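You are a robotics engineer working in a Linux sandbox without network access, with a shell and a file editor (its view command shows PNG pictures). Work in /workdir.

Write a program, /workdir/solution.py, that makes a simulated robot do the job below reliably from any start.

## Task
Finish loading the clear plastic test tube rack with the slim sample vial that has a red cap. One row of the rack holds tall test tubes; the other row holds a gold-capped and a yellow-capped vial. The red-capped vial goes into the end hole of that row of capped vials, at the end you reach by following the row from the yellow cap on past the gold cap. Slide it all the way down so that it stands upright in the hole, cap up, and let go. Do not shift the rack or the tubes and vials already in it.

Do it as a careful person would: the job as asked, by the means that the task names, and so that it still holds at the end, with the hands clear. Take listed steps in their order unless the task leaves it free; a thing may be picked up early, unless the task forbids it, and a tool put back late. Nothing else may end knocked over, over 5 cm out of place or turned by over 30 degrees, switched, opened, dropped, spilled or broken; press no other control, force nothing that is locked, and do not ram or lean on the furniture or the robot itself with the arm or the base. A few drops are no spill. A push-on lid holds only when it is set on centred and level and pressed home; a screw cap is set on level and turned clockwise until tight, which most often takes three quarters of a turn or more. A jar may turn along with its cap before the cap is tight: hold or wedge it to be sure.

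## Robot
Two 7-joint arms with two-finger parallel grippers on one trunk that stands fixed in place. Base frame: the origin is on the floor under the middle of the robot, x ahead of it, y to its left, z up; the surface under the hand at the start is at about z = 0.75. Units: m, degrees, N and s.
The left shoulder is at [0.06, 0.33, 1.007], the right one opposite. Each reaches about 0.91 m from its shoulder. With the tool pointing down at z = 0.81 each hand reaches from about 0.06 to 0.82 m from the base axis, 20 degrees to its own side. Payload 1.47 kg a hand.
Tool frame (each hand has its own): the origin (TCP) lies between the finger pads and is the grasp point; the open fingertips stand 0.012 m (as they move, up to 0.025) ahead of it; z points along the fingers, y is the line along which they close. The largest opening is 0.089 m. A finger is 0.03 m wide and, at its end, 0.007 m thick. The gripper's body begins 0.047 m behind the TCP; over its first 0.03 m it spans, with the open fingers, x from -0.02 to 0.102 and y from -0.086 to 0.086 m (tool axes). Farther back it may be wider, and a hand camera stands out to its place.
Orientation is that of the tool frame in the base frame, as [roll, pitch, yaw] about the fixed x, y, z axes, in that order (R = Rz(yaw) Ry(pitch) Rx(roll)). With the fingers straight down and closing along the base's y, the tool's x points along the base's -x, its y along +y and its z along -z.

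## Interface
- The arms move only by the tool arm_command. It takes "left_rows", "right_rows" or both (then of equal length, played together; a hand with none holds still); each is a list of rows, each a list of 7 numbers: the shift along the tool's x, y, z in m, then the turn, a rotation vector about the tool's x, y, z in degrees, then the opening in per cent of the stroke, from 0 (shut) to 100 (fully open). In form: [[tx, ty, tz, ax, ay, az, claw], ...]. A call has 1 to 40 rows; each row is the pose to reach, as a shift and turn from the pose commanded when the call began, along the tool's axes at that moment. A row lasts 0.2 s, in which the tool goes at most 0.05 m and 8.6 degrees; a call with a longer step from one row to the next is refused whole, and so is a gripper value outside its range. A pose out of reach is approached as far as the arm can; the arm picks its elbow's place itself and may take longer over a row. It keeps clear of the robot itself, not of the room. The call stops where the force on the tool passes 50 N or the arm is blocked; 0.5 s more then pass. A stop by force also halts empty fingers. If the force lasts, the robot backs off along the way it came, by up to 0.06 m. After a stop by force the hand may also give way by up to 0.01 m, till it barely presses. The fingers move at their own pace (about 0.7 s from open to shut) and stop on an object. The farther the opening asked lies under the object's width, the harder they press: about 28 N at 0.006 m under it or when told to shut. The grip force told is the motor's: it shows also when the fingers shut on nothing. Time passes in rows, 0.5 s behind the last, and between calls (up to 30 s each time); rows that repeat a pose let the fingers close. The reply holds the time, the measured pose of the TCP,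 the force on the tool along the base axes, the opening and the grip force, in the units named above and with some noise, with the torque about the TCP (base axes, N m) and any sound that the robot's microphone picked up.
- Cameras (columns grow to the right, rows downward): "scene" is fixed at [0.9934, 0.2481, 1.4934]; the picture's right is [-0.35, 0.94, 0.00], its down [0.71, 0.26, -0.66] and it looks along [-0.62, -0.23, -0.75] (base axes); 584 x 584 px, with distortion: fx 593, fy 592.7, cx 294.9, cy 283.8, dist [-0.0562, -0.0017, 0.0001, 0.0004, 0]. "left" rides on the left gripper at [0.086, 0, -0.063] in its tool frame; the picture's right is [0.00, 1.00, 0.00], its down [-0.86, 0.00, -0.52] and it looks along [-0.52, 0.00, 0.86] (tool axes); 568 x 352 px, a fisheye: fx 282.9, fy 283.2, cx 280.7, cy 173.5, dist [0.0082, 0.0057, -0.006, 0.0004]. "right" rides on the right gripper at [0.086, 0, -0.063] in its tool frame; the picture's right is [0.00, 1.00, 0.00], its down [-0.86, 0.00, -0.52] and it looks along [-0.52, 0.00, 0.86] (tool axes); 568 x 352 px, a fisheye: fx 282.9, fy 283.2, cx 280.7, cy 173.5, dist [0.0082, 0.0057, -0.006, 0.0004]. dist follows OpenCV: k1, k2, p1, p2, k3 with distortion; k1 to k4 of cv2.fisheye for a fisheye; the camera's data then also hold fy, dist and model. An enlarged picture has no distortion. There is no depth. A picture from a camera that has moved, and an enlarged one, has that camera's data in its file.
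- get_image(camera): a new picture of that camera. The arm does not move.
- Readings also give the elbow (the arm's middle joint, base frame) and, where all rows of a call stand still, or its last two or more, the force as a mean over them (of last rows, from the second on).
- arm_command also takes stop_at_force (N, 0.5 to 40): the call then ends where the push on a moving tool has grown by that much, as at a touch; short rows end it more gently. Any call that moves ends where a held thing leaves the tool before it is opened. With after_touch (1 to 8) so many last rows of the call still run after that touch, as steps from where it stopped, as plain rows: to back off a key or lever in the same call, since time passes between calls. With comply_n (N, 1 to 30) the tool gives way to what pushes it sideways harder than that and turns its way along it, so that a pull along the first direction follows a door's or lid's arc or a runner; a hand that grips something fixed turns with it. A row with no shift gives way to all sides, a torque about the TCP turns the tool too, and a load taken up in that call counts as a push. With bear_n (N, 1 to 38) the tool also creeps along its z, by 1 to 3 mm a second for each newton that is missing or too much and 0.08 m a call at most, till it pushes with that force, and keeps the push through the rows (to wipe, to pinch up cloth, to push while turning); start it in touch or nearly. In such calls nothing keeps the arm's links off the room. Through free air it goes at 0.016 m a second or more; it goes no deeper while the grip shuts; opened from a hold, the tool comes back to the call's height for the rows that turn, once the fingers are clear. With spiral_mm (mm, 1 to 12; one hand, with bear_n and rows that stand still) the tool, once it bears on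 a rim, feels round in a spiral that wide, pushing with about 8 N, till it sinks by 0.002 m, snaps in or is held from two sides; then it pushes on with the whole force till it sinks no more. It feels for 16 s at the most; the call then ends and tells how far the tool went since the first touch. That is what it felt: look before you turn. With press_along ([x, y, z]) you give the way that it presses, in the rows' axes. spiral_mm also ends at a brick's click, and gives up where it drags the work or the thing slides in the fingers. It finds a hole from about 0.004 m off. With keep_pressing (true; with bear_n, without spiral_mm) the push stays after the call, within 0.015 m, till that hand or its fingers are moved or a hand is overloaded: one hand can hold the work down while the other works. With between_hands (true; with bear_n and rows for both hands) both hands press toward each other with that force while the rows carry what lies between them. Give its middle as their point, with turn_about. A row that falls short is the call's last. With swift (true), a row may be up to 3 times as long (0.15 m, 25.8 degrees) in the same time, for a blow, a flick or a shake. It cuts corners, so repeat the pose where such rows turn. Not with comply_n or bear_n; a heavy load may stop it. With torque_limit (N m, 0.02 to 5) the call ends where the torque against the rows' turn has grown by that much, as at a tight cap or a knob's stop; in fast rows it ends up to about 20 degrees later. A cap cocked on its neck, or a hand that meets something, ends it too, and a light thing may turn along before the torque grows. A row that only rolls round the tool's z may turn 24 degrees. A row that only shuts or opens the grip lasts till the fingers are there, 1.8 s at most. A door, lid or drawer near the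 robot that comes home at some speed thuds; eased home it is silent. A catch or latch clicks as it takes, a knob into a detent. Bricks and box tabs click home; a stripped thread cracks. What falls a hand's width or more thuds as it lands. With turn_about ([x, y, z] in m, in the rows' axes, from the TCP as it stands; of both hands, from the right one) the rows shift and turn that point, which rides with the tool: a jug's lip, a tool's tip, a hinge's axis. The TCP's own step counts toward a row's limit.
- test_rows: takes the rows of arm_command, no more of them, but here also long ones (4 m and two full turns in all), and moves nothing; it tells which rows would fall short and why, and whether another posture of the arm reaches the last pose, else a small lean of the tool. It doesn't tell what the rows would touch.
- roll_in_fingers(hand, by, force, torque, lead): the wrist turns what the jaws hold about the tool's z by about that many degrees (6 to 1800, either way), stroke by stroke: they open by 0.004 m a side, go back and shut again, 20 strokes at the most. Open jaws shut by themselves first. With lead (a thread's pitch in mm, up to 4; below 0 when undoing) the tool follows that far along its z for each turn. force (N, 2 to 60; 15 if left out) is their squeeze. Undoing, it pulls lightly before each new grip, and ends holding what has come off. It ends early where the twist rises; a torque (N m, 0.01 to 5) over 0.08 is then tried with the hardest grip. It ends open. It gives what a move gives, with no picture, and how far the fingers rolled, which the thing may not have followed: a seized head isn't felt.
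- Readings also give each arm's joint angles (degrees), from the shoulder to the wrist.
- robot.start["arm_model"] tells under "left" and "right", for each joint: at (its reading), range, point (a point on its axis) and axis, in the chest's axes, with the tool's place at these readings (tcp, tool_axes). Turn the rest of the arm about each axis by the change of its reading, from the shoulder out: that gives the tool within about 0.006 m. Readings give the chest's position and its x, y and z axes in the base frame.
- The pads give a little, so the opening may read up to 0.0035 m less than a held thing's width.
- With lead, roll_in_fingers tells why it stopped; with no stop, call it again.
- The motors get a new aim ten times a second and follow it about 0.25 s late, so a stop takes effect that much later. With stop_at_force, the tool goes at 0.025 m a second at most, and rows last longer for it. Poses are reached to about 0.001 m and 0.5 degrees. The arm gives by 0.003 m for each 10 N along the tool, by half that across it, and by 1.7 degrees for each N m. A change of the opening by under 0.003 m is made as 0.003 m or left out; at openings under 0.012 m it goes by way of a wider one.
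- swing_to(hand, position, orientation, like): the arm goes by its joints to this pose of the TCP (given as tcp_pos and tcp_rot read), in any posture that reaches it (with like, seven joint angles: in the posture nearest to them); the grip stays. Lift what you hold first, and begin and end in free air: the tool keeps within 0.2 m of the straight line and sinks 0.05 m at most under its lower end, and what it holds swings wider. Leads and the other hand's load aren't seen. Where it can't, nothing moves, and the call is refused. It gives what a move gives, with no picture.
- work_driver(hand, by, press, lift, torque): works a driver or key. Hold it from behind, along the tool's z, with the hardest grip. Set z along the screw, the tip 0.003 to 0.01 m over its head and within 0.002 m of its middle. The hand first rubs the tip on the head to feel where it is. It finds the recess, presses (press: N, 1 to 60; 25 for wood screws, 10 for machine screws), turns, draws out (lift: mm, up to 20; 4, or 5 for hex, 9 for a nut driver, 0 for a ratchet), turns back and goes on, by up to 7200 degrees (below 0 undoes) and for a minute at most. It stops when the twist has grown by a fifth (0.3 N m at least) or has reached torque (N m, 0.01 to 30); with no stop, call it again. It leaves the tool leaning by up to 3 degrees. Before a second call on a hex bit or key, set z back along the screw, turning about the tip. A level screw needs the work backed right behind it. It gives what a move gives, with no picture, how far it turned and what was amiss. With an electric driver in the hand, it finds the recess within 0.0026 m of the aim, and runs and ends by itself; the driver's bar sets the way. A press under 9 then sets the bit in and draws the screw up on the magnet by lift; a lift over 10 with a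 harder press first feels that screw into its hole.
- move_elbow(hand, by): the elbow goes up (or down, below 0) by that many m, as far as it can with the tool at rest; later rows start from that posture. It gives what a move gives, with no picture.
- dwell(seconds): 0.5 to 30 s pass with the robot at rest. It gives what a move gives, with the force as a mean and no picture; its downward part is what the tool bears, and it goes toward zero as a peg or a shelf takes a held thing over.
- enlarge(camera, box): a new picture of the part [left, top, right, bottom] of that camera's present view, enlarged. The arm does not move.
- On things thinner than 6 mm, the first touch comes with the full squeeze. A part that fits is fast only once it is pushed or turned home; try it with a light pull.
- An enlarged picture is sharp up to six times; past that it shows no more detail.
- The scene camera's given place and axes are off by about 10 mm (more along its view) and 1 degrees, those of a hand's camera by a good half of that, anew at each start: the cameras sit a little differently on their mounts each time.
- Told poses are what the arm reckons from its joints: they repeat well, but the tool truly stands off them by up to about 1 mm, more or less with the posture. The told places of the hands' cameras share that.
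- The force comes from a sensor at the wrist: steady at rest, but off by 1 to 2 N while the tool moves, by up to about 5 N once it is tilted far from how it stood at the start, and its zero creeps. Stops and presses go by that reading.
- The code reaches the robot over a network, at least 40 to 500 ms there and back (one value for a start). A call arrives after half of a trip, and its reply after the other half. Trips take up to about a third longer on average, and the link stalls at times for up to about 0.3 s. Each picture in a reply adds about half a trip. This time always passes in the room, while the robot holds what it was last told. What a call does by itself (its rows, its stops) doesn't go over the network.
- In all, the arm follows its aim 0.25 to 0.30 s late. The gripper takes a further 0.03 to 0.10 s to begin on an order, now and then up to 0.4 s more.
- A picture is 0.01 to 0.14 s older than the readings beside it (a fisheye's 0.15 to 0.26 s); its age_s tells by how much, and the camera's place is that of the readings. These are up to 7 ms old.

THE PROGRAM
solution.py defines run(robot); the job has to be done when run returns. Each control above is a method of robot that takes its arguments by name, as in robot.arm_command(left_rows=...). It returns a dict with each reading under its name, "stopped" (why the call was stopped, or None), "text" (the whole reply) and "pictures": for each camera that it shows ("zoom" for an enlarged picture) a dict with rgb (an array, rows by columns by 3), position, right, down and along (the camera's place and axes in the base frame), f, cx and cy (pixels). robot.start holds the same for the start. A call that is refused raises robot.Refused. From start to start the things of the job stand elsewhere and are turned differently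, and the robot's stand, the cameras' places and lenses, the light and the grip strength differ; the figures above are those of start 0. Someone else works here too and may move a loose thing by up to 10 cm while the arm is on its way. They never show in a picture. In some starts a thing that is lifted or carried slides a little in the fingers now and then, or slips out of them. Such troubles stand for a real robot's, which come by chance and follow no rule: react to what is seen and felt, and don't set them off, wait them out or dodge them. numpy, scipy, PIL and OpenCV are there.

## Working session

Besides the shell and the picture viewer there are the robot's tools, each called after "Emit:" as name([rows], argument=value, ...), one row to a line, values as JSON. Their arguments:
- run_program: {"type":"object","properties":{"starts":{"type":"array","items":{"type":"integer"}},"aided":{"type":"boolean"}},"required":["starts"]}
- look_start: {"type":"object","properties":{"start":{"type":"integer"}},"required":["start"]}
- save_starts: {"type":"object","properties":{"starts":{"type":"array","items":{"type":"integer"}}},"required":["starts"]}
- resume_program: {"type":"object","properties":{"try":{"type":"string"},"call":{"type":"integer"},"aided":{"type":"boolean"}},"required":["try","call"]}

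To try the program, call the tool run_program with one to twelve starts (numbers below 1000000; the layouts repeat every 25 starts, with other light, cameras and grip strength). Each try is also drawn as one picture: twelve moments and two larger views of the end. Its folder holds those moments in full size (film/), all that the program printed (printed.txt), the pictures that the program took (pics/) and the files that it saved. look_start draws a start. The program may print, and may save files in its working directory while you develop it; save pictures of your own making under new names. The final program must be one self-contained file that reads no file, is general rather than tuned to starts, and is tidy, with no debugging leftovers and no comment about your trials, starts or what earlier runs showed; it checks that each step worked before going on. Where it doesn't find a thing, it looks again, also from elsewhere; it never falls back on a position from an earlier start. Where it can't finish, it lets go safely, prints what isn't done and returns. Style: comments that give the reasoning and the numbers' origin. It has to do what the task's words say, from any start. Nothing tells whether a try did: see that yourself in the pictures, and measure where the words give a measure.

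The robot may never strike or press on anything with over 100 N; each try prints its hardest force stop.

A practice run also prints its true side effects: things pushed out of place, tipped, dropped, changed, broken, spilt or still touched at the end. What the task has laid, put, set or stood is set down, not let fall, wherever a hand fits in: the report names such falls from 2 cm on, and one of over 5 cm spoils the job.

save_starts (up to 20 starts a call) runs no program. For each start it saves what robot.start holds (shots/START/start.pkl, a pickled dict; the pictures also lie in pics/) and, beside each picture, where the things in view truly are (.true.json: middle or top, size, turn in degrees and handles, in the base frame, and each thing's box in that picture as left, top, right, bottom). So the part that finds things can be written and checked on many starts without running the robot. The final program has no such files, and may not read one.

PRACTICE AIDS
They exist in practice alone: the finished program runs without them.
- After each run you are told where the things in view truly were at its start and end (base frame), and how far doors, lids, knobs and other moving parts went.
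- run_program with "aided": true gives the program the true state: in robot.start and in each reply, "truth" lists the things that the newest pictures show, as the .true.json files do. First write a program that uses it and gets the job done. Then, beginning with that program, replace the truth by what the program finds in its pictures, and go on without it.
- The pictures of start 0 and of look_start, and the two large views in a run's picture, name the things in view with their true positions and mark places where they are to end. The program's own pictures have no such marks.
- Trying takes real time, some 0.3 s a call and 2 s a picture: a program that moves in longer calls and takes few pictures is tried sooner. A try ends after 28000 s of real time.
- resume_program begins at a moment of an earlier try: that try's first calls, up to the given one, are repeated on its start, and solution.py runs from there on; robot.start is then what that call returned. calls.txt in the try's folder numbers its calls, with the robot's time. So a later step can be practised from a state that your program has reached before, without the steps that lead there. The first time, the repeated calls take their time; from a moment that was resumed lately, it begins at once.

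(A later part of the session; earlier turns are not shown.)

View /workdir/runs/007_start9/film.png

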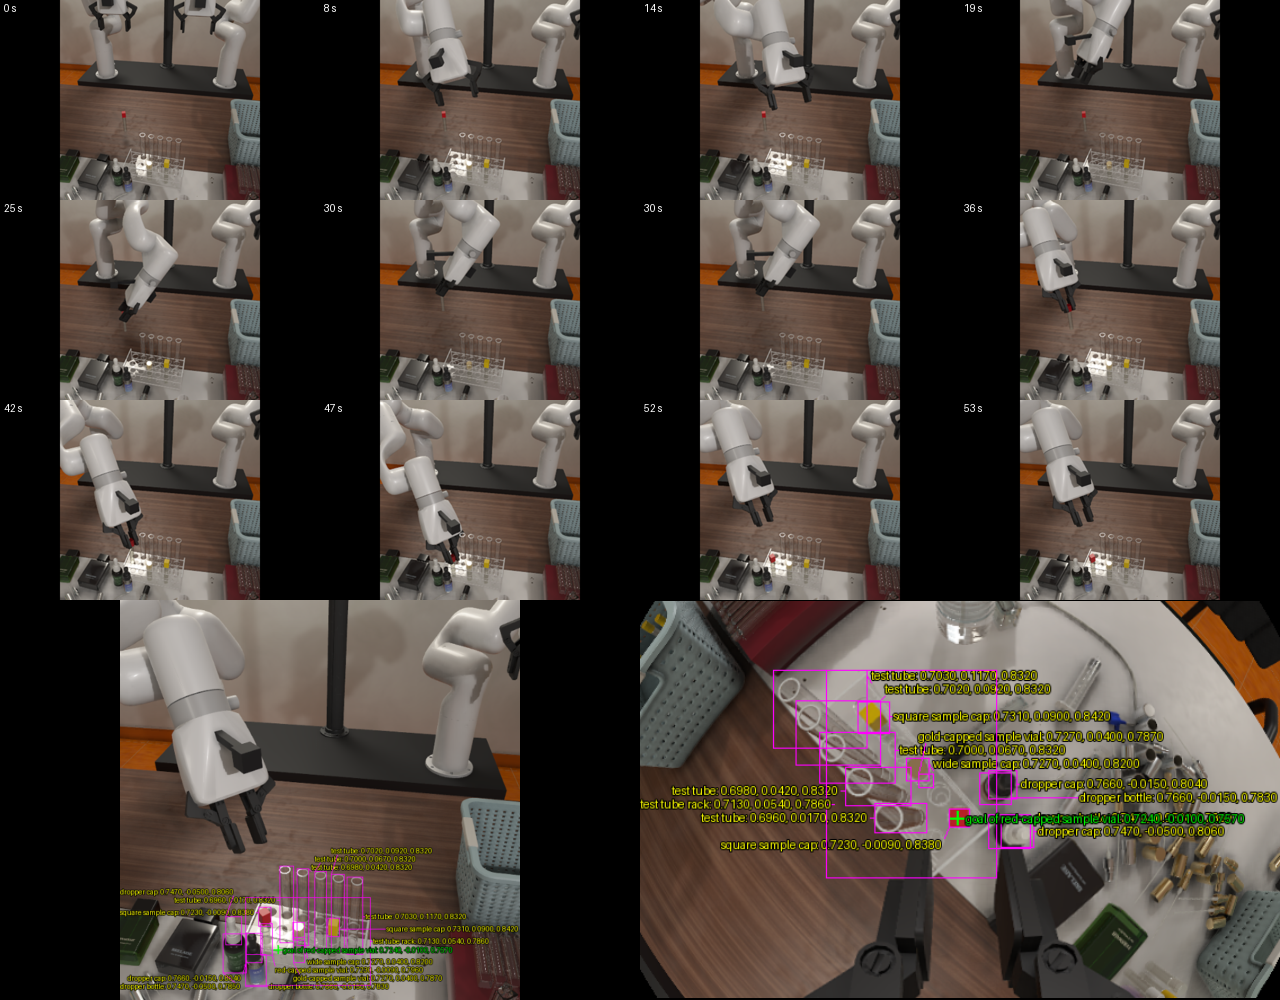

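Emit:
run_program(starts=[100,101,102,104,105,106,107,108,110,111,112,113], aided=true)

```text
start 100: the program ran to its end; ended at 61 s after 37 calls; force stops 0; side effects: none; picture: runs/008_start100/film.png
truly, at the start (base frame, m): red-capped sample vial middle [0.569, -0.051, 0.789], turned -73.0 degrees; front left rack hole top [0.774, 0.04, 0.757], turned 86.0 degrees; square sample cap middle [0.569, -0.051, 0.831], turned -73.0 degrees; toner cap middle [0.751, -0.264, 0.918], turned 178.0 degrees; toner bottle middle [0.751, -0.264, 0.835], turned 178.0 degrees; test tube middle [0.753, 0.167, 0.832], turned 90.0 degrees; test tube middle [0.752, 0.142, 0.832], turned 90.0 degrees; large storage basket middle [0.626, 0.482, 0.83], turned 89.0 degrees; white wiping cloth middle [0.625, 0.42, 0.754], its own corners [[0.688, 0.364, 0.754], [0.67, 0.492, 0.754], [0.561, 0.477, 0.754], [0.579, 0.348, 0.755]], 100% lying open; flacon cap middle [0.729, -0.179, 0.764], turned 93.0 degrees; test tube middle [0.75, 0.117, 0.832], turned 90.0 degrees; test tube middle [0.748, 0.092, 0.832], turned 90.0 degrees; flacon cap middle [0.733, -0.071, 0.764], turned 84.0 degrees; test tube middle [0.746, 0.067, 0.832], turned 90.0 degrees; square sample cap middle [0.781, 0.14, 0.842], turned 86.0 degrees; sample cap middle [0.783, -0.239, 0.815], turned 90.0 degrees
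truly, at the end (base frame, m): red-capped sample vial middle [0.773, 0.04, 0.796], turned 45.0 degrees; front left rack hole top [0.774, 0.04, 0.757], turned 86.0 degrees; square sample cap middle [0.773, 0.04, 0.838], turned 45.0 degrees; test tube middle [0.746, 0.067, 0.832], turned 90.0 degrees; dropper cap middle [0.797, 0.0, 0.806], turned 125.0 degrees; test tube middle [0.748, 0.092, 0.832], turned 90.0 degrees; dropper cap middle [0.816, 0.035, 0.804], turned 120.0 degrees; wide sample cap middle [0.777, 0.09, 0.82], turned 90.0 degrees; test tube middle [0.75, 0.117, 0.832], turned 90.0 degrees; square sample cap middle [0.781, 0.14, 0.842], turned 86.0 degrees; test tube middle [0.752, 0.142, 0.832], turned 90.0 degrees; dropper bottle middle [0.797, 0.0, 0.785], turned 125.0 degrees; gold-capped sample vial middle [0.777, 0.09, 0.787], turned 90.0 degrees; test tube middle [0.753, 0.167, 0.832], turned 90.0 degrees; dropper bottle middle [0.816, 0.035, 0.783], turned 120.0 degrees; test tube rack middle [0.763, 0.104, 0.786], turned 86.0 degrees

start 101: the program ran to its end; ended at 52 s after 37 calls; force stops 0; side effects: none; picture: runs/008_start101/film.png
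truly, at the start (base frame, m): red-capped sample vial middle [0.372, -0.048, 0.789], turned -155.0 degrees; front left rack hole top [0.724, 0.04, 0.757], turned 86.0 degrees; square sample cap middle [0.372, -0.048, 0.831], turned -155.0 degrees; test tube middle [0.703, 0.167, 0.832], turned 90.0 degrees; test tube middle [0.702, 0.142, 0.832], turned 90.0 degrees; test tube middle [0.7, 0.117, 0.832], turned 90.0 degrees; test tube middle [0.698, 0.092, 0.832], turned 90.0 degrees; test tube middle [0.696, 0.067, 0.832], turned 90.0 degrees; square sample cap middle [0.731, 0.14, 0.842], turned 86.0 degrees; wide sample cap middle [0.727, 0.09, 0.82], turned 90.0 degrees; toner cap middle [0.701, -0.264, 0.918], turned 178.0 degrees; yellow-capped sample vial middle [0.731, 0.14, 0.798], turned 86.0 degrees; test tube rack middle [0.713, 0.104, 0.786], turned 86.0 degrees; gold-capped sample vial middle [0.727, 0.09, 0.787], turned 90.0 degrees; large storage basket middle [0.576, 0.482, 0.83], turned 89.0 degrees; white wiping cloth middle [0.575, 0.42, 0.754], its own corners [[0.638, 0.363, 0.754], [0.621, 0.492, 0.754], [0.512, 0.477, 0.754], [0.53, 0.348, 0.755]], 100% lying open
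truly, at the end (base frame, m): red-capped sample vial middle [0.723, 0.041, 0.796], turned -45.0 degrees; front left rack hole top [0.724, 0.04, 0.757], turned 86.0 degrees; square sample cap middle [0.723, 0.041, 0.838], turned -45.0 degrees; test tube middle [0.696, 0.067, 0.832], turned 90.0 degrees; dropper cap middle [0.746, -0.001, 0.806], turned 125.0 degrees; test tube middle [0.698, 0.092, 0.832], turned 90.0 degrees; dropper cap middle [0.766, 0.034, 0.804], turned 120.0 degrees; wide sample cap middle [0.727, 0.09, 0.82], turned 90.0 degrees; test tube middle [0.7, 0.117, 0.832], turned 90.0 degrees; square sample cap middle [0.731, 0.14, 0.842], turned 86.0 degrees; test tube middle [0.702, 0.142, 0.832], turned 90.0 degrees; dropper bottle middle [0.746, -0.001, 0.785], turned 125.0 degrees; gold-capped sample vial middle [0.727, 0.09, 0.787], turned 90.0 degrees; test tube middle [0.703, 0.167, 0.832], turned 90.0 degrees; dropper bottle middle [0.766, 0.034, 0.783], turned 120.0 degrees; test tube rack middle [0.714, 0.104, 0.786], turned 86.0 degrees

start 102: the program ran to its end; ended at 51 s after 37 calls; force stops 0; side effects: none; picture: runs/008_start102/film.png
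truly, at the start (base frame, m): red-capped sample vial middle [0.381, -0.04, 0.789], turned 136.0 degrees; front left rack hole top [0.724, 0.04, 0.757], turned 86.0 degrees; square sample cap middle [0.381, -0.04, 0.831], turned 136.0 degrees; test tube middle [0.703, 0.167, 0.832], turned 90.0 degrees; test tube middle [0.702, 0.142, 0.832], turned 90.0 degrees; test tube middle [0.7, 0.117, 0.832], turned 90.0 degrees; test tube middle [0.698, 0.092, 0.832], turned 90.0 degrees; test tube middle [0.696, 0.067, 0.832], turned 90.0 degrees; square sample cap middle [0.731, 0.14, 0.842], turned 86.0 degrees; wide sample cap middle [0.727, 0.09, 0.82], turned 90.0 degrees; test tube rack middle [0.713, 0.104, 0.786], turned 86.0 degrees; yellow-capped sample vial middle [0.731, 0.14, 0.798], turned 86.0 degrees; white wiping cloth middle [0.575, 0.42, 0.754], its own corners [[0.638, 0.364, 0.754], [0.62, 0.492, 0.754], [0.511, 0.477, 0.754], [0.529, 0.348, 0.755]], 100% lying open; gold-capped sample vial middle [0.727, 0.09, 0.787], turned 90.0 degrees; large storage basket middle [0.576, 0.482, 0.83], turned 89.0 degrees; toner cap middle [0.701, -0.264, 0.918], turned 178.0 degrees
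truly, at the end (base frame, m): red-capped sample vial middle [0.725, 0.04, 0.796], turned -135.0 degrees; front left rack hole top [0.724, 0.04, 0.757], turned 86.0 degrees; square sample cap middle [0.725, 0.04, 0.838], turned -135.0 degrees; test tube middle [0.696, 0.067, 0.832], turned 90.0 degrees; dropper cap middle [0.747, 0.0, 0.806], turned 125.0 degrees; test tube middle [0.698, 0.092, 0.832], turned 90.0 degrees; dropper cap middle [0.766, 0.035, 0.804], turned 120.0 degrees; wide sample cap middle [0.727, 0.09, 0.82], turned 90.0 degrees; test tube middle [0.7, 0.117, 0.832], turned 90.0 degrees; square sample cap middle [0.731, 0.14, 0.842], turned 86.0 degrees; test tube middle [0.702, 0.142, 0.832], turned 90.0 degrees; dropper bottle middle [0.747, 0.0, 0.785], turned 125.0 degrees; gold-capped sample vial middle [0.727, 0.09, 0.787], turned 90.0 degrees; test tube middle [0.703, 0.167, 0.832], turned 90.0 degrees; dropper bottle middle [0.766, 0.035, 0.783], turned 120.0 degrees; test tube rack middle [0.713, 0.104, 0.786], turned 86.0 degrees

start 104: the program ran to its end; ended at 51 s after 37 calls; force stops 0; side effects: none; picture: runs/008_start104/film.png
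truly, at the start (base frame, m): red-capped sample vial middle [0.388, 0.031, 0.789], turned -49.0 degrees; front left rack hole top [0.724, 0.09, 0.757], turned 86.0 degrees; square sample cap middle [0.388, 0.031, 0.831], turned -49.0 degrees; test tube middle [0.703, 0.217, 0.832], turned 90.0 degrees; test tube middle [0.702, 0.192, 0.832], turned 90.0 degrees; test tube middle [0.7, 0.167, 0.832], turned 90.0 degrees; square sample cap middle [0.731, 0.19, 0.842], turned 86.0 degrees; toner cap middle [0.701, -0.214, 0.918], turned 178.0 degrees; test tube middle [0.698, 0.142, 0.832], turned 90.0 degrees; test tube middle [0.696, 0.117, 0.832], turned 90.0 degrees; slim glass vial middle [0.73, 0.396, 0.819], turned 88.0 degrees; wide sample cap middle [0.727, 0.14, 0.82], turned 90.0 degrees; yellow-capped sample vial middle [0.731, 0.19, 0.798], turned 86.0 degrees; slim glass vial middle [0.731, 0.414, 0.819], turned 88.0 degrees; large storage basket middle [0.576, 0.532, 0.83], turned 89.0 degrees; test tube rack middle [0.713, 0.154, 0.786], turned 86.0 degrees
truly, at the end (base frame, m): red-capped sample vial middle [0.724, 0.09, 0.796], turned 45.0 degrees; front left rack hole top [0.724, 0.09, 0.757], turned 86.0 degrees; square sample cap middle [0.724, 0.09, 0.838], turned 45.0 degrees; test tube middle [0.696, 0.117, 0.832], turned 90.0 degrees; dropper cap middle [0.746, 0.049, 0.806], turned 125.0 degrees; test tube middle [0.698, 0.142, 0.832], turned 90.0 degrees; dropper cap middle [0.766, 0.084, 0.804], turned 120.0 degrees; wide sample cap middle [0.727, 0.14, 0.82], turned 90.0 degrees; test tube middle [0.7, 0.167, 0.832], turned 90.0 degrees; square sample cap middle [0.731, 0.19, 0.842], turned 86.0 degrees; test tube middle [0.702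, 0.192, 0.832], turned 90.0 degrees; dropper bottle middle [0.746, 0.049, 0.785], turned 125.0 degrees; gold-capped sample vial middle [0.727, 0.14, 0.787], turned 90.0 degrees; test tube middle [0.703, 0.217, 0.832], turned 90.0 degrees; dropper bottle middle [0.766, 0.084, 0.783], turned 120.0 degrees; test tube rack middle [0.714, 0.154, 0.786], turned 86.0 degrees

start 105: the program ran to its end; ended at 56 s after 37 calls; force stops 0; side effects: none; picture: runs/008_start105/film.png
truly, at the start (base frame, m): red-capped sample vial middle [0.572, -0.046, 0.789], turned 45.0 degrees; front left rack hole top [0.774, -0.01, 0.757], turned 86.0 degrees; square sample cap middle [0.572, -0.046, 0.831], turned 45.0 degrees; toner cap middle [0.751, -0.314, 0.918], turned 178.0 degrees; test tube middle [0.752, 0.092, 0.832], turned 90.0 degrees; test tube middle [0.753, 0.117, 0.832], turned 90.0 degrees; test tube middle [0.75, 0.067, 0.832], turned 90.0 degrees; test tube middle [0.748, 0.042, 0.832], turned 90.0 degrees; test tube middle [0.746, 0.017, 0.832], turned 90.0 degrees; square sample cap middle [0.781, 0.09, 0.842], turned 86.0 degrees; flacon cap middle [0.729, -0.229, 0.764], turned 93.0 degrees; toner bottle middle [0.751, -0.314, 0.835], turned 178.0 degrees; flacon cap middle [0.733, -0.121, 0.764], turned 84.0 degrees; wide sample cap middle [0.777, 0.04, 0.82], turned 90.0 degrees; test tube rack middle [0.763, 0.054, 0.786], turned 86.0 degrees; yellow-capped sample vial middle [0.781, 0.09, 0.798], turned 86.0 degrees
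truly, at the end (base frame, m): red-capped sample vial middle [0.774, -0.009, 0.796], turned 135.0 degrees; front left rack hole top [0.774, -0.01, 0.757], turned 86.0 degrees; square sample cap middle [0.774, -0.009, 0.838], turned 135.0 degrees; test tube middle [0.746, 0.017, 0.832], turned 90.0 degrees; dropper cap middle [0.797, -0.05, 0.806], turned 125.0 degrees; test tube middle [0.748, 0.042, 0.832], turned 90.0 degrees; dropper cap middle [0.816, -0.015, 0.804], turned 120.0 degrees; wide sample cap middle [0.777, 0.04, 0.82], turned 90.0 degrees; test tube middle [0.75, 0.067, 0.832], turned 90.0 degrees; square sample cap middle [0.781, 0.09, 0.842], turned 86.0 degrees; test tube middle [0.752, 0.092, 0.832], turned 90.0 degrees; dropper bottle middle [0.797, -0.05, 0.785], turned 125.0 degrees; gold-capped sample vial middle [0.777, 0.04, 0.787], turned 90.0 degrees; test tube middle [0.753, 0.117, 0.832], turned 90.0 degrees; dropper bottle middle [0.816, -0.015, 0.783], turned 120.0 degrees; test tube rack middle [0.763, 0.054, 0.786], turned 86.0 degrees

start 106: the program ran to its end; ended at 50 s after 37 calls; force stops 0; side effects: none; picture: runs/008_start106/film.png
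truly, at the start (base frame, m): red-capped sample vial middle [0.392, 0.038, 0.789], turned 149.0 degrees; front left rack hole top [0.724, 0.09, 0.757], turned 86.0 degrees; square sample cap middle [0.392, 0.038, 0.831], turned 148.0 degrees; toner cap middle [0.701, -0.214, 0.918], turned 178.0 degrees; toner bottle middle [0.701, -0.214, 0.835], turned 178.0 degrees; flacon cap middle [0.679, -0.129, 0.764], turned 93.0 degrees; sample cap middle [0.733, -0.189, 0.815], turned 90.0 degrees; flacon cap middle [0.683, -0.021, 0.764], turned 84.0 degrees; sample cap middle [0.741, -0.211, 0.814], turned 90.0 degrees; test tube middle [0.703, 0.217, 0.832], turned 90.0 degrees; test tube middle [0.702, 0.192, 0.832], turned 90.0 degrees; white-capped sample tube middle [0.733, -0.189, 0.781], turned 90.0 degrees; wide sample cap middle [0.757, -0.21, 0.813], turned 90.0 degrees; test tube middle [0.7, 0.167, 0.832], turned 90.0 degrees; test tube middle [0.698, 0.142, 0.832], turned 90.0 degrees; green perfume flacon middle [0.731, -0.126, 0.764], turned 93.0 degrees
truly, at the end (base frame, m): red-capped sample vial middle [0.723, 0.092, 0.796], turned -135.0 degrees; front left rack hole top [0.724, 0.09, 0.757], turned 86.0 degrees; square sample cap middle [0.723, 0.092, 0.838], turned -135.0 degrees; test tube middle [0.696, 0.117, 0.832], turned 90.0 degrees; dropper cap middle [0.746, 0.049, 0.806], turned 125.0 degrees; test tube middle [0.698, 0.142, 0.832], turned 90.0 degrees; dropper cap middle [0.766, 0.084, 0.804], turned 120.0 degrees; wide sample cap middle [0.727, 0.14, 0.82], turned 90.0 degrees; test tube middle [0.7, 0.167, 0.832], turned 90.0 degrees; square sample cap middle [0.731, 0.19, 0.842], turned 86.0 degrees; test tube middle [0.702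, 0.192, 0.832], turned 90.0 degrees; dropper bottle middle [0.746, 0.049, 0.785], turned 125.0 degrees; gold-capped sample vial middle [0.727, 0.14, 0.787], turned 90.0 degrees; test tube middle [0.703, 0.217, 0.832], turned 90.0 degrees; dropper bottle middle [0.766, 0.084, 0.783], turned 120.0 degrees; test tube rack middle [0.714, 0.154, 0.786], turned 86.0 degrees

start 107: the program ran to its end; ended at 55 s after 37 calls; force stops 0; side effects: none; picture: runs/008_start107/film.png
truly, at the start (base frame, m): red-capped sample vial middle [0.529, -0.05, 0.789], turned 0.0 degrees; front left rack hole top [0.774, 0.04, 0.757], turned 86.0 degrees; square sample cap middle [0.529, -0.05, 0.831], turned 0.0 degrees; test tube middle [0.752, 0.142, 0.832], turned 90.0 degrees; test tube middle [0.75, 0.117, 0.832], turned 90.0 degrees; test tube middle [0.753, 0.167, 0.832], turned 90.0 degrees; test tube middle [0.748, 0.092, 0.832], turned 90.0 degrees; test tube middle [0.746, 0.067, 0.832], turned 90.0 degrees; square sample cap middle [0.781, 0.14, 0.842], turned 86.0 degrees; wide sample cap middle [0.777, 0.09, 0.82], turned 90.0 degrees; test tube rack middle [0.763, 0.104, 0.786], turned 86.0 degrees; yellow-capped sample vial middle [0.781, 0.14, 0.798], turned 86.0 degrees; white wiping cloth middle [0.625, 0.42, 0.754], its own corners [[0.688, 0.364, 0.754], [0.67, 0.492, 0.754], [0.561, 0.477, 0.754], [0.579, 0.348, 0.755]], 100% lying open; gold-capped sample vial middle [0.777, 0.09, 0.787], turned 90.0 degrees; large storage basket middle [0.626, 0.482, 0.83], turned 89.0 degrees; toner cap middle [0.751, -0.264, 0.918], turned 178.0 degrees
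truly, at the end (base frame, m): red-capped sample vial middle [0.773, 0.041, 0.796], turned 45.0 degrees; front left rack hole top [0.774, 0.04, 0.757], turned 86.0 degrees; square sample cap middle [0.773, 0.041, 0.838], turned 45.0 degrees; test tube middle [0.746, 0.067, 0.832], turned 90.0 degrees; dropper cap middle [0.797, 0.0, 0.806], turned 125.0 degrees; test tube middle [0.748, 0.092, 0.832], turned 90.0 degrees; dropper cap middle [0.816, 0.035, 0.804], turned 120.0 degrees; wide sample cap middle [0.777, 0.09, 0.82], turned 90.0 degrees; test tube middle [0.75, 0.117, 0.832], turned 90.0 degrees; square sample cap middle [0.781, 0.14, 0.842], turned 86.0 degrees; test tube middle [0.752, 0.142, 0.832], turned 90.0 degrees; dropper bottle middle [0.797, 0.0, 0.785], turned 125.0 degrees; gold-capped sample vial middle [0.777, 0.09, 0.787], turned 90.0 degrees; test tube middle [0.753, 0.167, 0.832], turned 90.0 degrees; dropper bottle middle [0.816, 0.035, 0.783], turned 120.0 degrees; test tube rack middle [0.763, 0.104, 0.786], turned 86.0 degrees

start 108: the program ran to its end; ended at 51 s after 37 calls; force stops 0; side effects: none; picture: runs/008_start108/film.png
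truly, at the start (base frame, m): red-capped sample vial middle [0.449, -0.041, 0.789], turned -85.0 degrees; front left rack hole top [0.724, 0.04, 0.757], turned 86.0 degrees; square sample cap middle [0.449, -0.041, 0.831], turned -85.0 degrees; test tube middle [0.702, 0.142, 0.832], turned 90.0 degrees; test tube middle [0.703, 0.167, 0.832], turned 90.0 degrees; test tube middle [0.7, 0.117, 0.832], turned 90.0 degrees; test tube middle [0.698, 0.092, 0.832], turned 90.0 degrees; test tube middle [0.696, 0.067, 0.832], turned 90.0 degrees; square sample cap middle [0.731, 0.14, 0.842], turned 86.0 degrees; wide sample cap middle [0.727, 0.09, 0.82], turned 90.0 degrees; test tube rack middle [0.713, 0.104, 0.786], turned 86.0 degrees; yellow-capped sample vial middle [0.731, 0.14, 0.798], turned 86.0 degrees; toner cap middle [0.701, -0.264, 0.918], turned 178.0 degrees; gold-capped sample vial middle [0.727, 0.09, 0.787], turned 90.0 degrees; white wiping cloth middle [0.575, 0.42, 0.754], its own corners [[0.638, 0.364, 0.754], [0.62, 0.492, 0.754], [0.511, 0.477, 0.754], [0.529, 0.348, 0.755]], 100% lying open; large storage basket middle [0.576, 0.482, 0.83], turned 89.0 degrees
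truly, at the end (base frame, m): red-capped sample vial middle [0.723, 0.042, 0.796], turned -45.0 degrees; front left rack hole top [0.724, 0.04, 0.757], turned 86.0 degrees; square sample cap middle [0.723, 0.042, 0.838], turned -45.0 degrees; test tube middle [0.696, 0.067, 0.832], turned 90.0 degrees; dropper cap middle [0.747, 0.0, 0.806], turned 125.0 degrees; test tube middle [0.698, 0.092, 0.832], turned 90.0 degrees; dropper cap middle [0.766, 0.035, 0.804], turned 120.0 degrees; wide sample cap middle [0.727, 0.09, 0.82], turned 90.0 degrees; test tube middle [0.7, 0.117, 0.832], turned 90.0 degrees; square sample cap middle [0.731, 0.14, 0.842], turned 86.0 degrees; test tube middle [0.702, 0.142, 0.832], turned 90.0 degrees; dropper bottle middle [0.747, 0.0, 0.785], turned 125.0 degrees; gold-capped sample vial middle [0.727, 0.09, 0.787], turned 90.0 degrees; test tube middle [0.703, 0.167, 0.832], turned 90.0 degrees; dropper bottle middle [0.766, 0.035, 0.783], turned 120.0 degrees; test tube rack middle [0.713, 0.104, 0.786], turned 86.0 degrees

start 110: the program ran to its end; ended at 53 s after 37 calls; force stops 0; side effects: none; picture: runs/008_start110/film.png
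truly, at the start (base frame, m): red-capped sample vial middle [0.532, -0.03, 0.789], turned -36.0 degrees; front left rack hole top [0.724, 0.04, 0.757], turned 86.0 degrees; square sample cap middle [0.532, -0.03, 0.831], turned -36.0 degrees; toner cap middle [0.701, -0.264, 0.918], turned 178.0 degrees; test tube middle [0.703, 0.167, 0.832], turned 90.0 degrees; large storage basket middle [0.576, 0.482, 0.83], turned 89.0 degrees; test tube middle [0.702, 0.142, 0.832], turned 90.0 degrees; white wiping cloth middle [0.575, 0.42, 0.754], its own corners [[0.638, 0.364, 0.754], [0.62, 0.492, 0.754], [0.511, 0.477, 0.754], [0.529, 0.348, 0.755]], 100% lying open; test tube middle [0.7, 0.117, 0.832], turned 90.0 degrees; square sample cap middle [0.731, 0.14, 0.842], turned 86.0 degrees; sample cap middle [0.55, 0.52, 0.818], turned 90.0 degrees; test tube middle [0.698, 0.092, 0.832], turned 90.0 degrees; slim glass vial middle [0.73, 0.346, 0.819], turned 88.0 degrees; slim glass vial middle [0.731, 0.365, 0.819], turned 88.0 degrees; test tube middle [0.696, 0.067, 0.832], turned 90.0 degrees; toner bottle middle [0.701, -0.264, 0.835], turned 178.0 degrees
truly, at the end (base frame, m): red-capped sample vial middle [0.723, 0.041, 0.796], turned 46.0 degrees; front left rack hole top [0.724, 0.04, 0.757], turned 86.0 degrees; square sample cap middle [0.723, 0.041, 0.838], turned 46.0 degrees; test tube middle [0.696, 0.067, 0.832], turned 90.0 degrees; dropper cap middle [0.747, 0.0, 0.806], turned 125.0 degrees; test tube middle [0.698, 0.092, 0.832], turned 90.0 degrees; dropper cap middle [0.766, 0.035, 0.804], turned 120.0 degrees; wide sample cap middle [0.727, 0.09, 0.82], turned 90.0 degrees; test tube middle [0.7, 0.117, 0.832], turned 90.0 degrees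; square sample cap middle [0.731, 0.14, 0.842], turned 86.0 degrees; test tube middle [0.702, 0.142, 0.832], turned 90.0 degrees; dropper bottle middle [0.747, 0.0, 0.785], turned 125.0 degrees; gold-capped sample vial middle [0.727, 0.09, 0.787], turned 90.0 degrees; test tube middle [0.703, 0.167, 0.832], turned 90.0 degrees; dropper bottle middle [0.766, 0.035, 0.783], turned 120.0 degrees; test tube rack middle [0.713, 0.104, 0.786], turned 86.0 degrees

start 111: the program ran to its end; ended at 50 s after 37 calls; force stops 0; side effects: none; picture: runs/008_start111/film.png
truly, at the start (base frame, m): red-capped sample vial middle [0.435, -0.033, 0.789], turned -49.0 degrees; front left rack hole top [0.724, -0.01, 0.757], turned 86.0 degrees; square sample cap middle [0.435, -0.033, 0.831], turned -49.0 degrees; toner cap middle [0.701, -0.314, 0.918], turned 178.0 degrees; flacon cap middle [0.683, -0.121, 0.764], turned 84.0 degrees; test tube middle [0.703, 0.117, 0.832], turned 90.0 degrees; flacon cap middle [0.679, -0.229, 0.764], turned 93.0 degrees; test tube middle [0.702, 0.092, 0.832], turned 90.0 degrees; test tube middle [0.7, 0.067, 0.832], turned 90.0 degrees; test tube middle [0.696, 0.017, 0.832], turned 90.0 degrees; toner bottle middle [0.701, -0.314, 0.835], turned 178.0 degrees; test tube middle [0.698, 0.042, 0.832], turned 90.0 degrees; square sample cap middle [0.731, 0.09, 0.842], turned 86.0 degrees; dropper cap middle [0.747, -0.05, 0.806], turned 125.0 degrees; sample cap middle [0.733, -0.289, 0.815], turned 90.0 degrees; large storage basket middle [0.576, 0.432, 0.83], turned 89.0 degrees
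truly, at the end (base frame, m): red-capped sample vial middle [0.724, -0.009, 0.796], turned 45.0 degrees; front left rack hole top [0.724, -0.01, 0.757], turned 86.0 degrees; square sample cap middle [0.724, -0.009, 0.838], turned 45.0 degrees; test tube middle [0.696, 0.017, 0.832], turned 90.0 degrees; dropper cap middle [0.747, -0.05, 0.806], turned 125.0 degrees; test tube middle [0.698, 0.042, 0.832], turned 90.0 degrees; dropper cap middle [0.766, -0.015, 0.804], turned 120.0 degrees; wide sample cap middle [0.727, 0.04, 0.82], turned 90.0 degrees; test tube middle [0.7, 0.067, 0.832], turned 90.0 degrees; square sample cap middle [0.731, 0.09, 0.842], turned 86.0 degrees; test tube middle [0.702, 0.092, 0.832], turned 90.0 degrees; dropper bottle middle [0.747, -0.05, 0.785], turned 125.0 degrees; gold-capped sample vial middle [0.727, 0.04, 0.787], turned 90.0 degrees; test tube middle [0.703, 0.117, 0.832], turned 90.0 degrees; dropper bottle middle [0.766, -0.015, 0.783], turned 120.0 degrees; test tube rack middle [0.713, 0.054, 0.786], turned 86.0 degrees

start 112: the program ran to its end; ended at 53 s after 37 calls; force stops 0; side effects: none; picture: runs/008_start112/film.png
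truly, at the start (base frame, m): red-capped sample vial middle [0.403, -0.052, 0.789], turned -110.0 degrees; front left rack hole top [0.774, 0.04, 0.757], turned 86.0 degrees; square sample cap middle [0.403, -0.052, 0.831], turned -110.0 degrees; toner cap middle [0.751, -0.264, 0.918], turned 178.0 degrees; toner bottle middle [0.751, -0.264, 0.835], turned 178.0 degrees; flacon cap middle [0.729, -0.179, 0.764], turned 93.0 degrees; flacon cap middle [0.733, -0.071, 0.764], turned 84.0 degrees; sample cap middle [0.783, -0.239, 0.815], turned 90.0 degrees; sample cap middle [0.792, -0.261, 0.814], turned 90.0 degrees; test tube middle [0.746, 0.067, 0.832], turned 90.0 degrees; white-capped sample tube middle [0.783, -0.239, 0.781], turned 90.0 degrees; wide sample cap middle [0.808, -0.26, 0.813], turned 90.0 degrees
truly, at the end (base frame, m): red-capped sample vial middle [0.774, 0.04, 0.796], turned -45.0 degrees; front left rack hole top [0.774, 0.04, 0.757], turned 86.0 degrees; square sample cap middle [0.774, 0.04, 0.838], turned -45.0 degrees; test tube middle [0.746, 0.067, 0.832], turned 90.0 degrees; dropper cap middle [0.797, 0.0, 0.806], turned 125.0 degrees; test tube middle [0.748, 0.092, 0.832], turned 90.0 degrees; dropper cap middle [0.816, 0.035, 0.804], turned 120.0 degrees; wide sample cap middle [0.777, 0.09, 0.82], turned 90.0 degrees; test tube middle [0.75, 0.117, 0.832], turned 90.0 degrees; square sample cap middle [0.781, 0.14, 0.842], turned 86.0 degrees; test tube middle [0.752, 0.142, 0.832], turned 90.0 degrees; dropper bottle middle [0.797, 0.0, 0.785], turned 125.0 degrees; gold-capped sample vial middle [0.777, 0.09, 0.787], turned 90.0 degrees; test tube middle [0.753, 0.167, 0.832], turned 90.0 degrees; dropper bottle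 middle [0.816, 0.035, 0.783], turned 120.0 degrees; test tube rack middle [0.763, 0.104, 0.786], turned 86.0 degrees

start 113: the program ran to its end; ended at 59 s after 37 calls; force stops 0; side effects: none; picture: runs/008_start113/film.png
truly, at the start (base frame, m): red-capped sample vial middle [0.496, -0.006, 0.789], turned 148.0 degrees; front left rack hole top [0.724, 0.04, 0.757], turned 86.0 degrees; square sample cap middle [0.496, -0.006, 0.831], turned 148.0 degrees; test tube middle [0.703, 0.167, 0.832], turned 90.0 degrees; test tube middle [0.702, 0.142, 0.832], turned 90.0 degrees; test tube middle [0.7, 0.117, 0.832], turned 90.0 degrees; toner cap middle [0.701, -0.264, 0.918], turned 178.0 degrees; large storage basket middle [0.576, 0.482, 0.83], turned 89.0 degrees; test tube middle [0.698, 0.092, 0.832], turned 90.0 degrees; square sample cap middle [0.731, 0.14, 0.842], turned 86.0 degrees; test tube middle [0.696, 0.067, 0.832], turned 90.0 degrees; white wiping cloth middle [0.575, 0.42, 0.754], its own corners [[0.638, 0.364, 0.754], [0.62, 0.492, 0.754], [0.511, 0.477, 0.754], [0.529, 0.348, 0.755]], 100% lying open; sample cap middle [0.55, 0.52, 0.818], turned 90.0 degrees; wide sample cap middle [0.727, 0.09, 0.82], turned 90.0 degrees; slim glass vial middle [0.73, 0.346, 0.819], turned 88.0 degrees; yellow-capped sample vial middle [0.731, 0.14, 0.798], turned 86.0 degrees
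truly, at the end (base frame, m): red-capped sample vial middle [0.724, 0.04, 0.796], turned -135.0 degrees; front left rack hole top [0.724, 0.04, 0.757], turned 86.0 degrees; square sample cap middle [0.724, 0.04, 0.838], turned -135.0 degrees; test tube middle [0.696, 0.067, 0.832], turned 90.0 degrees; dropper cap middle [0.747, 0.0, 0.806], turned 125.0 degrees; test tube middle [0.698, 0.092, 0.832], turned 90.0 degrees; dropper cap middle [0.766, 0.035, 0.804], turned 120.0 degrees; wide sample cap middle [0.727, 0.09, 0.82], turned 90.0 degrees; test tube middle [0.7, 0.117, 0.832], turned 90.0 degrees; square sample cap middle [0.731, 0.14, 0.842], turned 86.0 degrees; test tube middle [0.702, 0.142, 0.832], turned 90.0 degrees; dropper bottle middle [0.747, 0.0, 0.785], turned 125.0 degrees; gold-capped sample vial middle [0.727, 0.09, 0.787], turned 90.0 degrees; test tube middle [0.703, 0.167, 0.832], turned 90.0 degrees; dropper bottle middle [0.766, 0.035, 0.783], turned 120.0 degrees; test tube rack middle [0.713, 0.104, 0.786], turned 86.0 degrees
```

```bash
cd /workdir; for d in runs/008_*; do echo "$d $(grep '^survey' $d/notes.txt | sed 's/{.*SEATERR/ /') $(grep '^closed' $d/notes.txt | cut -c7-) $(grep '^down' $d/notes.txt | cut -c1-50)"; grep '^held' $d/notes.txt | sed 's/foot.*TRUE//' | sed -n '2p;4p'| cut -c1-150; done; ls runs/008_start100; tail -3 runs/008_start100/calls.txt | cut -c1-200
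```

```text
runs/008_start100 survey 3 [ 3.02 -3.04  8.53] [0.56 0.12 0.11] 0.999   [-1.18  1.83  0.35]  0.014 [-6.26 10.66 -6.75  5.93] [4.27 0.32 4.76] down [-0.14 -0.07 -0.39] [-0.3, 0.1, 1.1] stopped 
held 0.014 [0.01 0.01 0.02 0.  ] [0. 0. 0.]  [0.69, -0.041, 0.905] 45.000 0 [0.866, 0.945]
held 0.014 [-0.01 -0.01  0.04  0.02] [0. 0. 0.]  [0.773, 0.04, 0.796] 45.000 0 [0.757, 0.836]
runs/008_start101 survey 3 [-3.61  0.31 -0.12] [-0.02 -0.41  0.04] 1.449   [-0.49  0.77  0.07]  0.014 [-5.97 10.23 -9.72  5.12] [ 3.85 -0.3   4.56] down [-0.15  0.47 -1.48] [0.0, -0.1, 0.5] stopped 
held 0.014 [-0.09 -0.07  2.36  0.06] [0. 0. 0.]  [0.637, -0.042, 0.905] -45.000 1 [0.865, 0.945]
held 0.014 [-0.11 -0.08  2.36  0.06] [0. 0. 0.]  [0.723, 0.041, 0.796] -45.000 1 [0.757, 0.836]
runs/008_start102 survey 3 [ 1.47 -4.23  3.24] [ 0.36  0.07 -0.09] 0.816   [2.18 1.58 0.18]  0.014 [-5.9  11.44 -4.39  8.22] [3.77 0.04 4.95] down [-0.38  0.1  -1.19] [0.0, -0.2, 0.5] stopped 
held 0.014 [-0.06  0.01  0.02  0.04] [0. 0. 0.]  [0.383, -0.039, 0.89] 136.000 1 [0.85, 0.929]
held 0.014 [-0.2  -0.07  0.06  0.12] [-0.04  0.42 -0.14]  [0.724, 0.04, 0.796] -135.000 1 [0.757, 0.836]
runs/008_start104 survey 3 [ 1.37 -0.95  4.98] [-0.02  0.61 -0.09] 1.885   [-2.51  0.27  0.21]  0.014 [-6.16 10.41 -8.53  4.18] [ 3.65 -0.76  4.98] down [-0.21 -0.48 -0.47] [0.0, -0.1, 0.9] stopped 
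held 0.014 [0.08 0.01 0.01 0.01] [0. 0. 0.]  [0.637, 0.008, 0.906] 45.000 0 [0.866, 0.945]
held 0.014 [0.04 0.01 0.02 0.01] [0. 0. 0.]  [0.724, 0.09, 0.796] 45.000 0 [0.757, 0.836]
runs/008_start105 survey 3 [0.08 4.74 1.22] [-0.18 -0.45  0.82] 0.856   [-0.45  1.98 -0.06]  0.014 [-5.85  9.38 -6.06  6.51] [4.32 0.24 4.63] down [-0.47 -0.53 -2.12] [-0.2, -0.1, 0.9] stopped
held 0.014 [-0.05 -0.04 -0.03 -0.06] [0. 0. 0.]  [0.689, -0.093, 0.905] 135.000 0 [0.866, 0.945]
held 0.014 [-0.06 -0.04 -0.01 -0.04] [0. 0. 0.]  [0.774, -0.009, 0.796] 135.000 0 [0.757, 0.836]
runs/008_start106 survey 3 [ 0.18  0.68 -3.96] [ 0.46 -0.56  0.08] 0.687   [-1.73  0.66 -0.17]  0.014 [-6.14  9.63 -6.94  5.68] [ 4.44 -0.09  5.19] down [ 0.36 -0.7  -0.27] [-0.3, 0.1, 1.1] stopped 
held 0.014 [0.02 0.05 0.09 0.06] [0. 0. 0.]  [0.639, 0.008, 0.905] -135.000 1 [0.866, 0.945]
held 0.014 [0.01 0.05 0.09 0.06] [0. 0. 0.]  [0.723, 0.091, 0.796] -135.000 0 [0.757, 0.836]
runs/008_start107 survey 3 [-0.92 -0.26 20.52] [0.51 0.04 0.37] 0.648   [0.87 0.4  0.65]  0.013 [-6.   11.6  -6.49  6.05] [4.98 0.07 4.82] down [ 0.3  -0.18 -1.43] [0.3, 0.0, 0.8] stopped i
held 0.013 [0.17 0.02 0.07 0.03] [ 0.07 -0.27  0.31]  [0.689, -0.045, 0.905] 45.000 0 [0.865, 0.945]
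held 0.013 [0.14 0.02 0.09 0.05] [ 0.03 -0.28  0.19]  [0.773, 0.041, 0.796] 45.000 0 [0.757, 0.836]
runs/008_start108 survey 3 [0.65 5.4  4.99] [-0.5  -0.01  0.  ] 3.191   [ 1.39 -0.46  0.26]  0.014 [-6.16  9.89 -9.09  5.26] [ 3.97 -0.17  4.46] down [-0.49 -0.2  -0.29] [-1.2, -1.8, 0.5] stopped
held 0.014 [0.1  0.06 1.86 0.02] [0. 0. 0.]  [0.637, -0.043, 0.907] -45.000 1 [0.867, 0.947]
held 0.014 [0.06 0.04 1.89 0.03] [0. 0. 0.]  [0.723, 0.041, 0.796] -45.000 1 [0.757, 0.836]
runs/008_start110 survey 3 [4.35 6.92 8.67] [-0.22  0.14  0.2 ] 2.478   [-1.81 -2.72 -0.06]  0.014 [-5.97  9.72 -9.32  3.35] [ 4.01 -0.    5.13] down [ 0.16 -0.17 -1.04] [-0.7, 0.5, 0.8] stopped 
held 0.014 [0.02 0.03 0.07 0.05] [0. 0. 0.]  [0.636, -0.045, 0.906] 46.000 0 [0.867, 0.946]
held 0.014 [0.01 0.03 0.08 0.06] [0. 0. 0.]  [0.723, 0.041, 0.796] 46.000 0 [0.757, 0.836]
runs/008_start111 survey 3 [-1.94 -1.49 -4.56] [ 0.11 -0.08 -0.14] 1.412   [-1.15 -1.63  0.01]  0.014 [-6.2  10.52 -8.12  4.47] [3.37 0.16 5.12] down [-0.34 -0.69 -0.58] [0.1, 0.0, 0.9] stopped i
held 0.014 [0.06 0.   0.02 0.05] [0. 0. 0.]  [0.635, -0.094, 0.906] 45.000 1 [0.867, 0.946]
held 0.014 [ 0.04 -0.01  0.01  0.05] [0. 0. 0.]  [0.724, -0.009, 0.796] 45.000 0 [0.757, 0.836]
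runs/008_start112 survey 3 [-0.91  3.58 -6.14] [ 0.18 -0.03  0.27] 1.895   [-1.23  0.09 -0.3 ]  0.014 [-6.14  9.29 -6.14  6.48] [4.56 0.33 5.37] down [-0.4   0.03 -1.77] [-0.6, 0.1, 0.6] stopped 
held 0.014 [0.13 0.05 0.01 0.03] [0.17 0.1  0.31]  [0.69, -0.044, 0.905] -45.000 0 [0.865, 0.944]
held 0.014 [0.12 0.04 0.02 0.01] [0. 0. 0.]  [0.774, 0.04, 0.796] -45.000 1 [0.757, 0.836]
runs/008_start113 survey 3 [-1.76 -2.49  0.58] [-0.19  0.34  0.39] 0.744   [1.2  3.3  0.09]  0.014 [-6.2  10.73 -4.31  8.38] [3.28 0.13 5.75] down [-0.04 -0.26 -0.73] [-0.3, 0.2, 1.1] stopped 
held 0.014 [0.05 0.01 0.07 0.2 ] [0. 0. 0.]  [0.641, -0.046, 0.905] -135.000 1 [0.866, 0.945]
held 0.014 [0.03 0.   0.07 0.15] [0. 0. 0.]  [0.724, 0.04, 0.796] -135.000 1 [0.757, 0.836]
calls.txt
film
film.png
log.pkl
notes.txt
pics
printed.txt
solution.py
35 58.8 s arm_command
36 60.4 s arm_command
37 60.8 s enlarge
```

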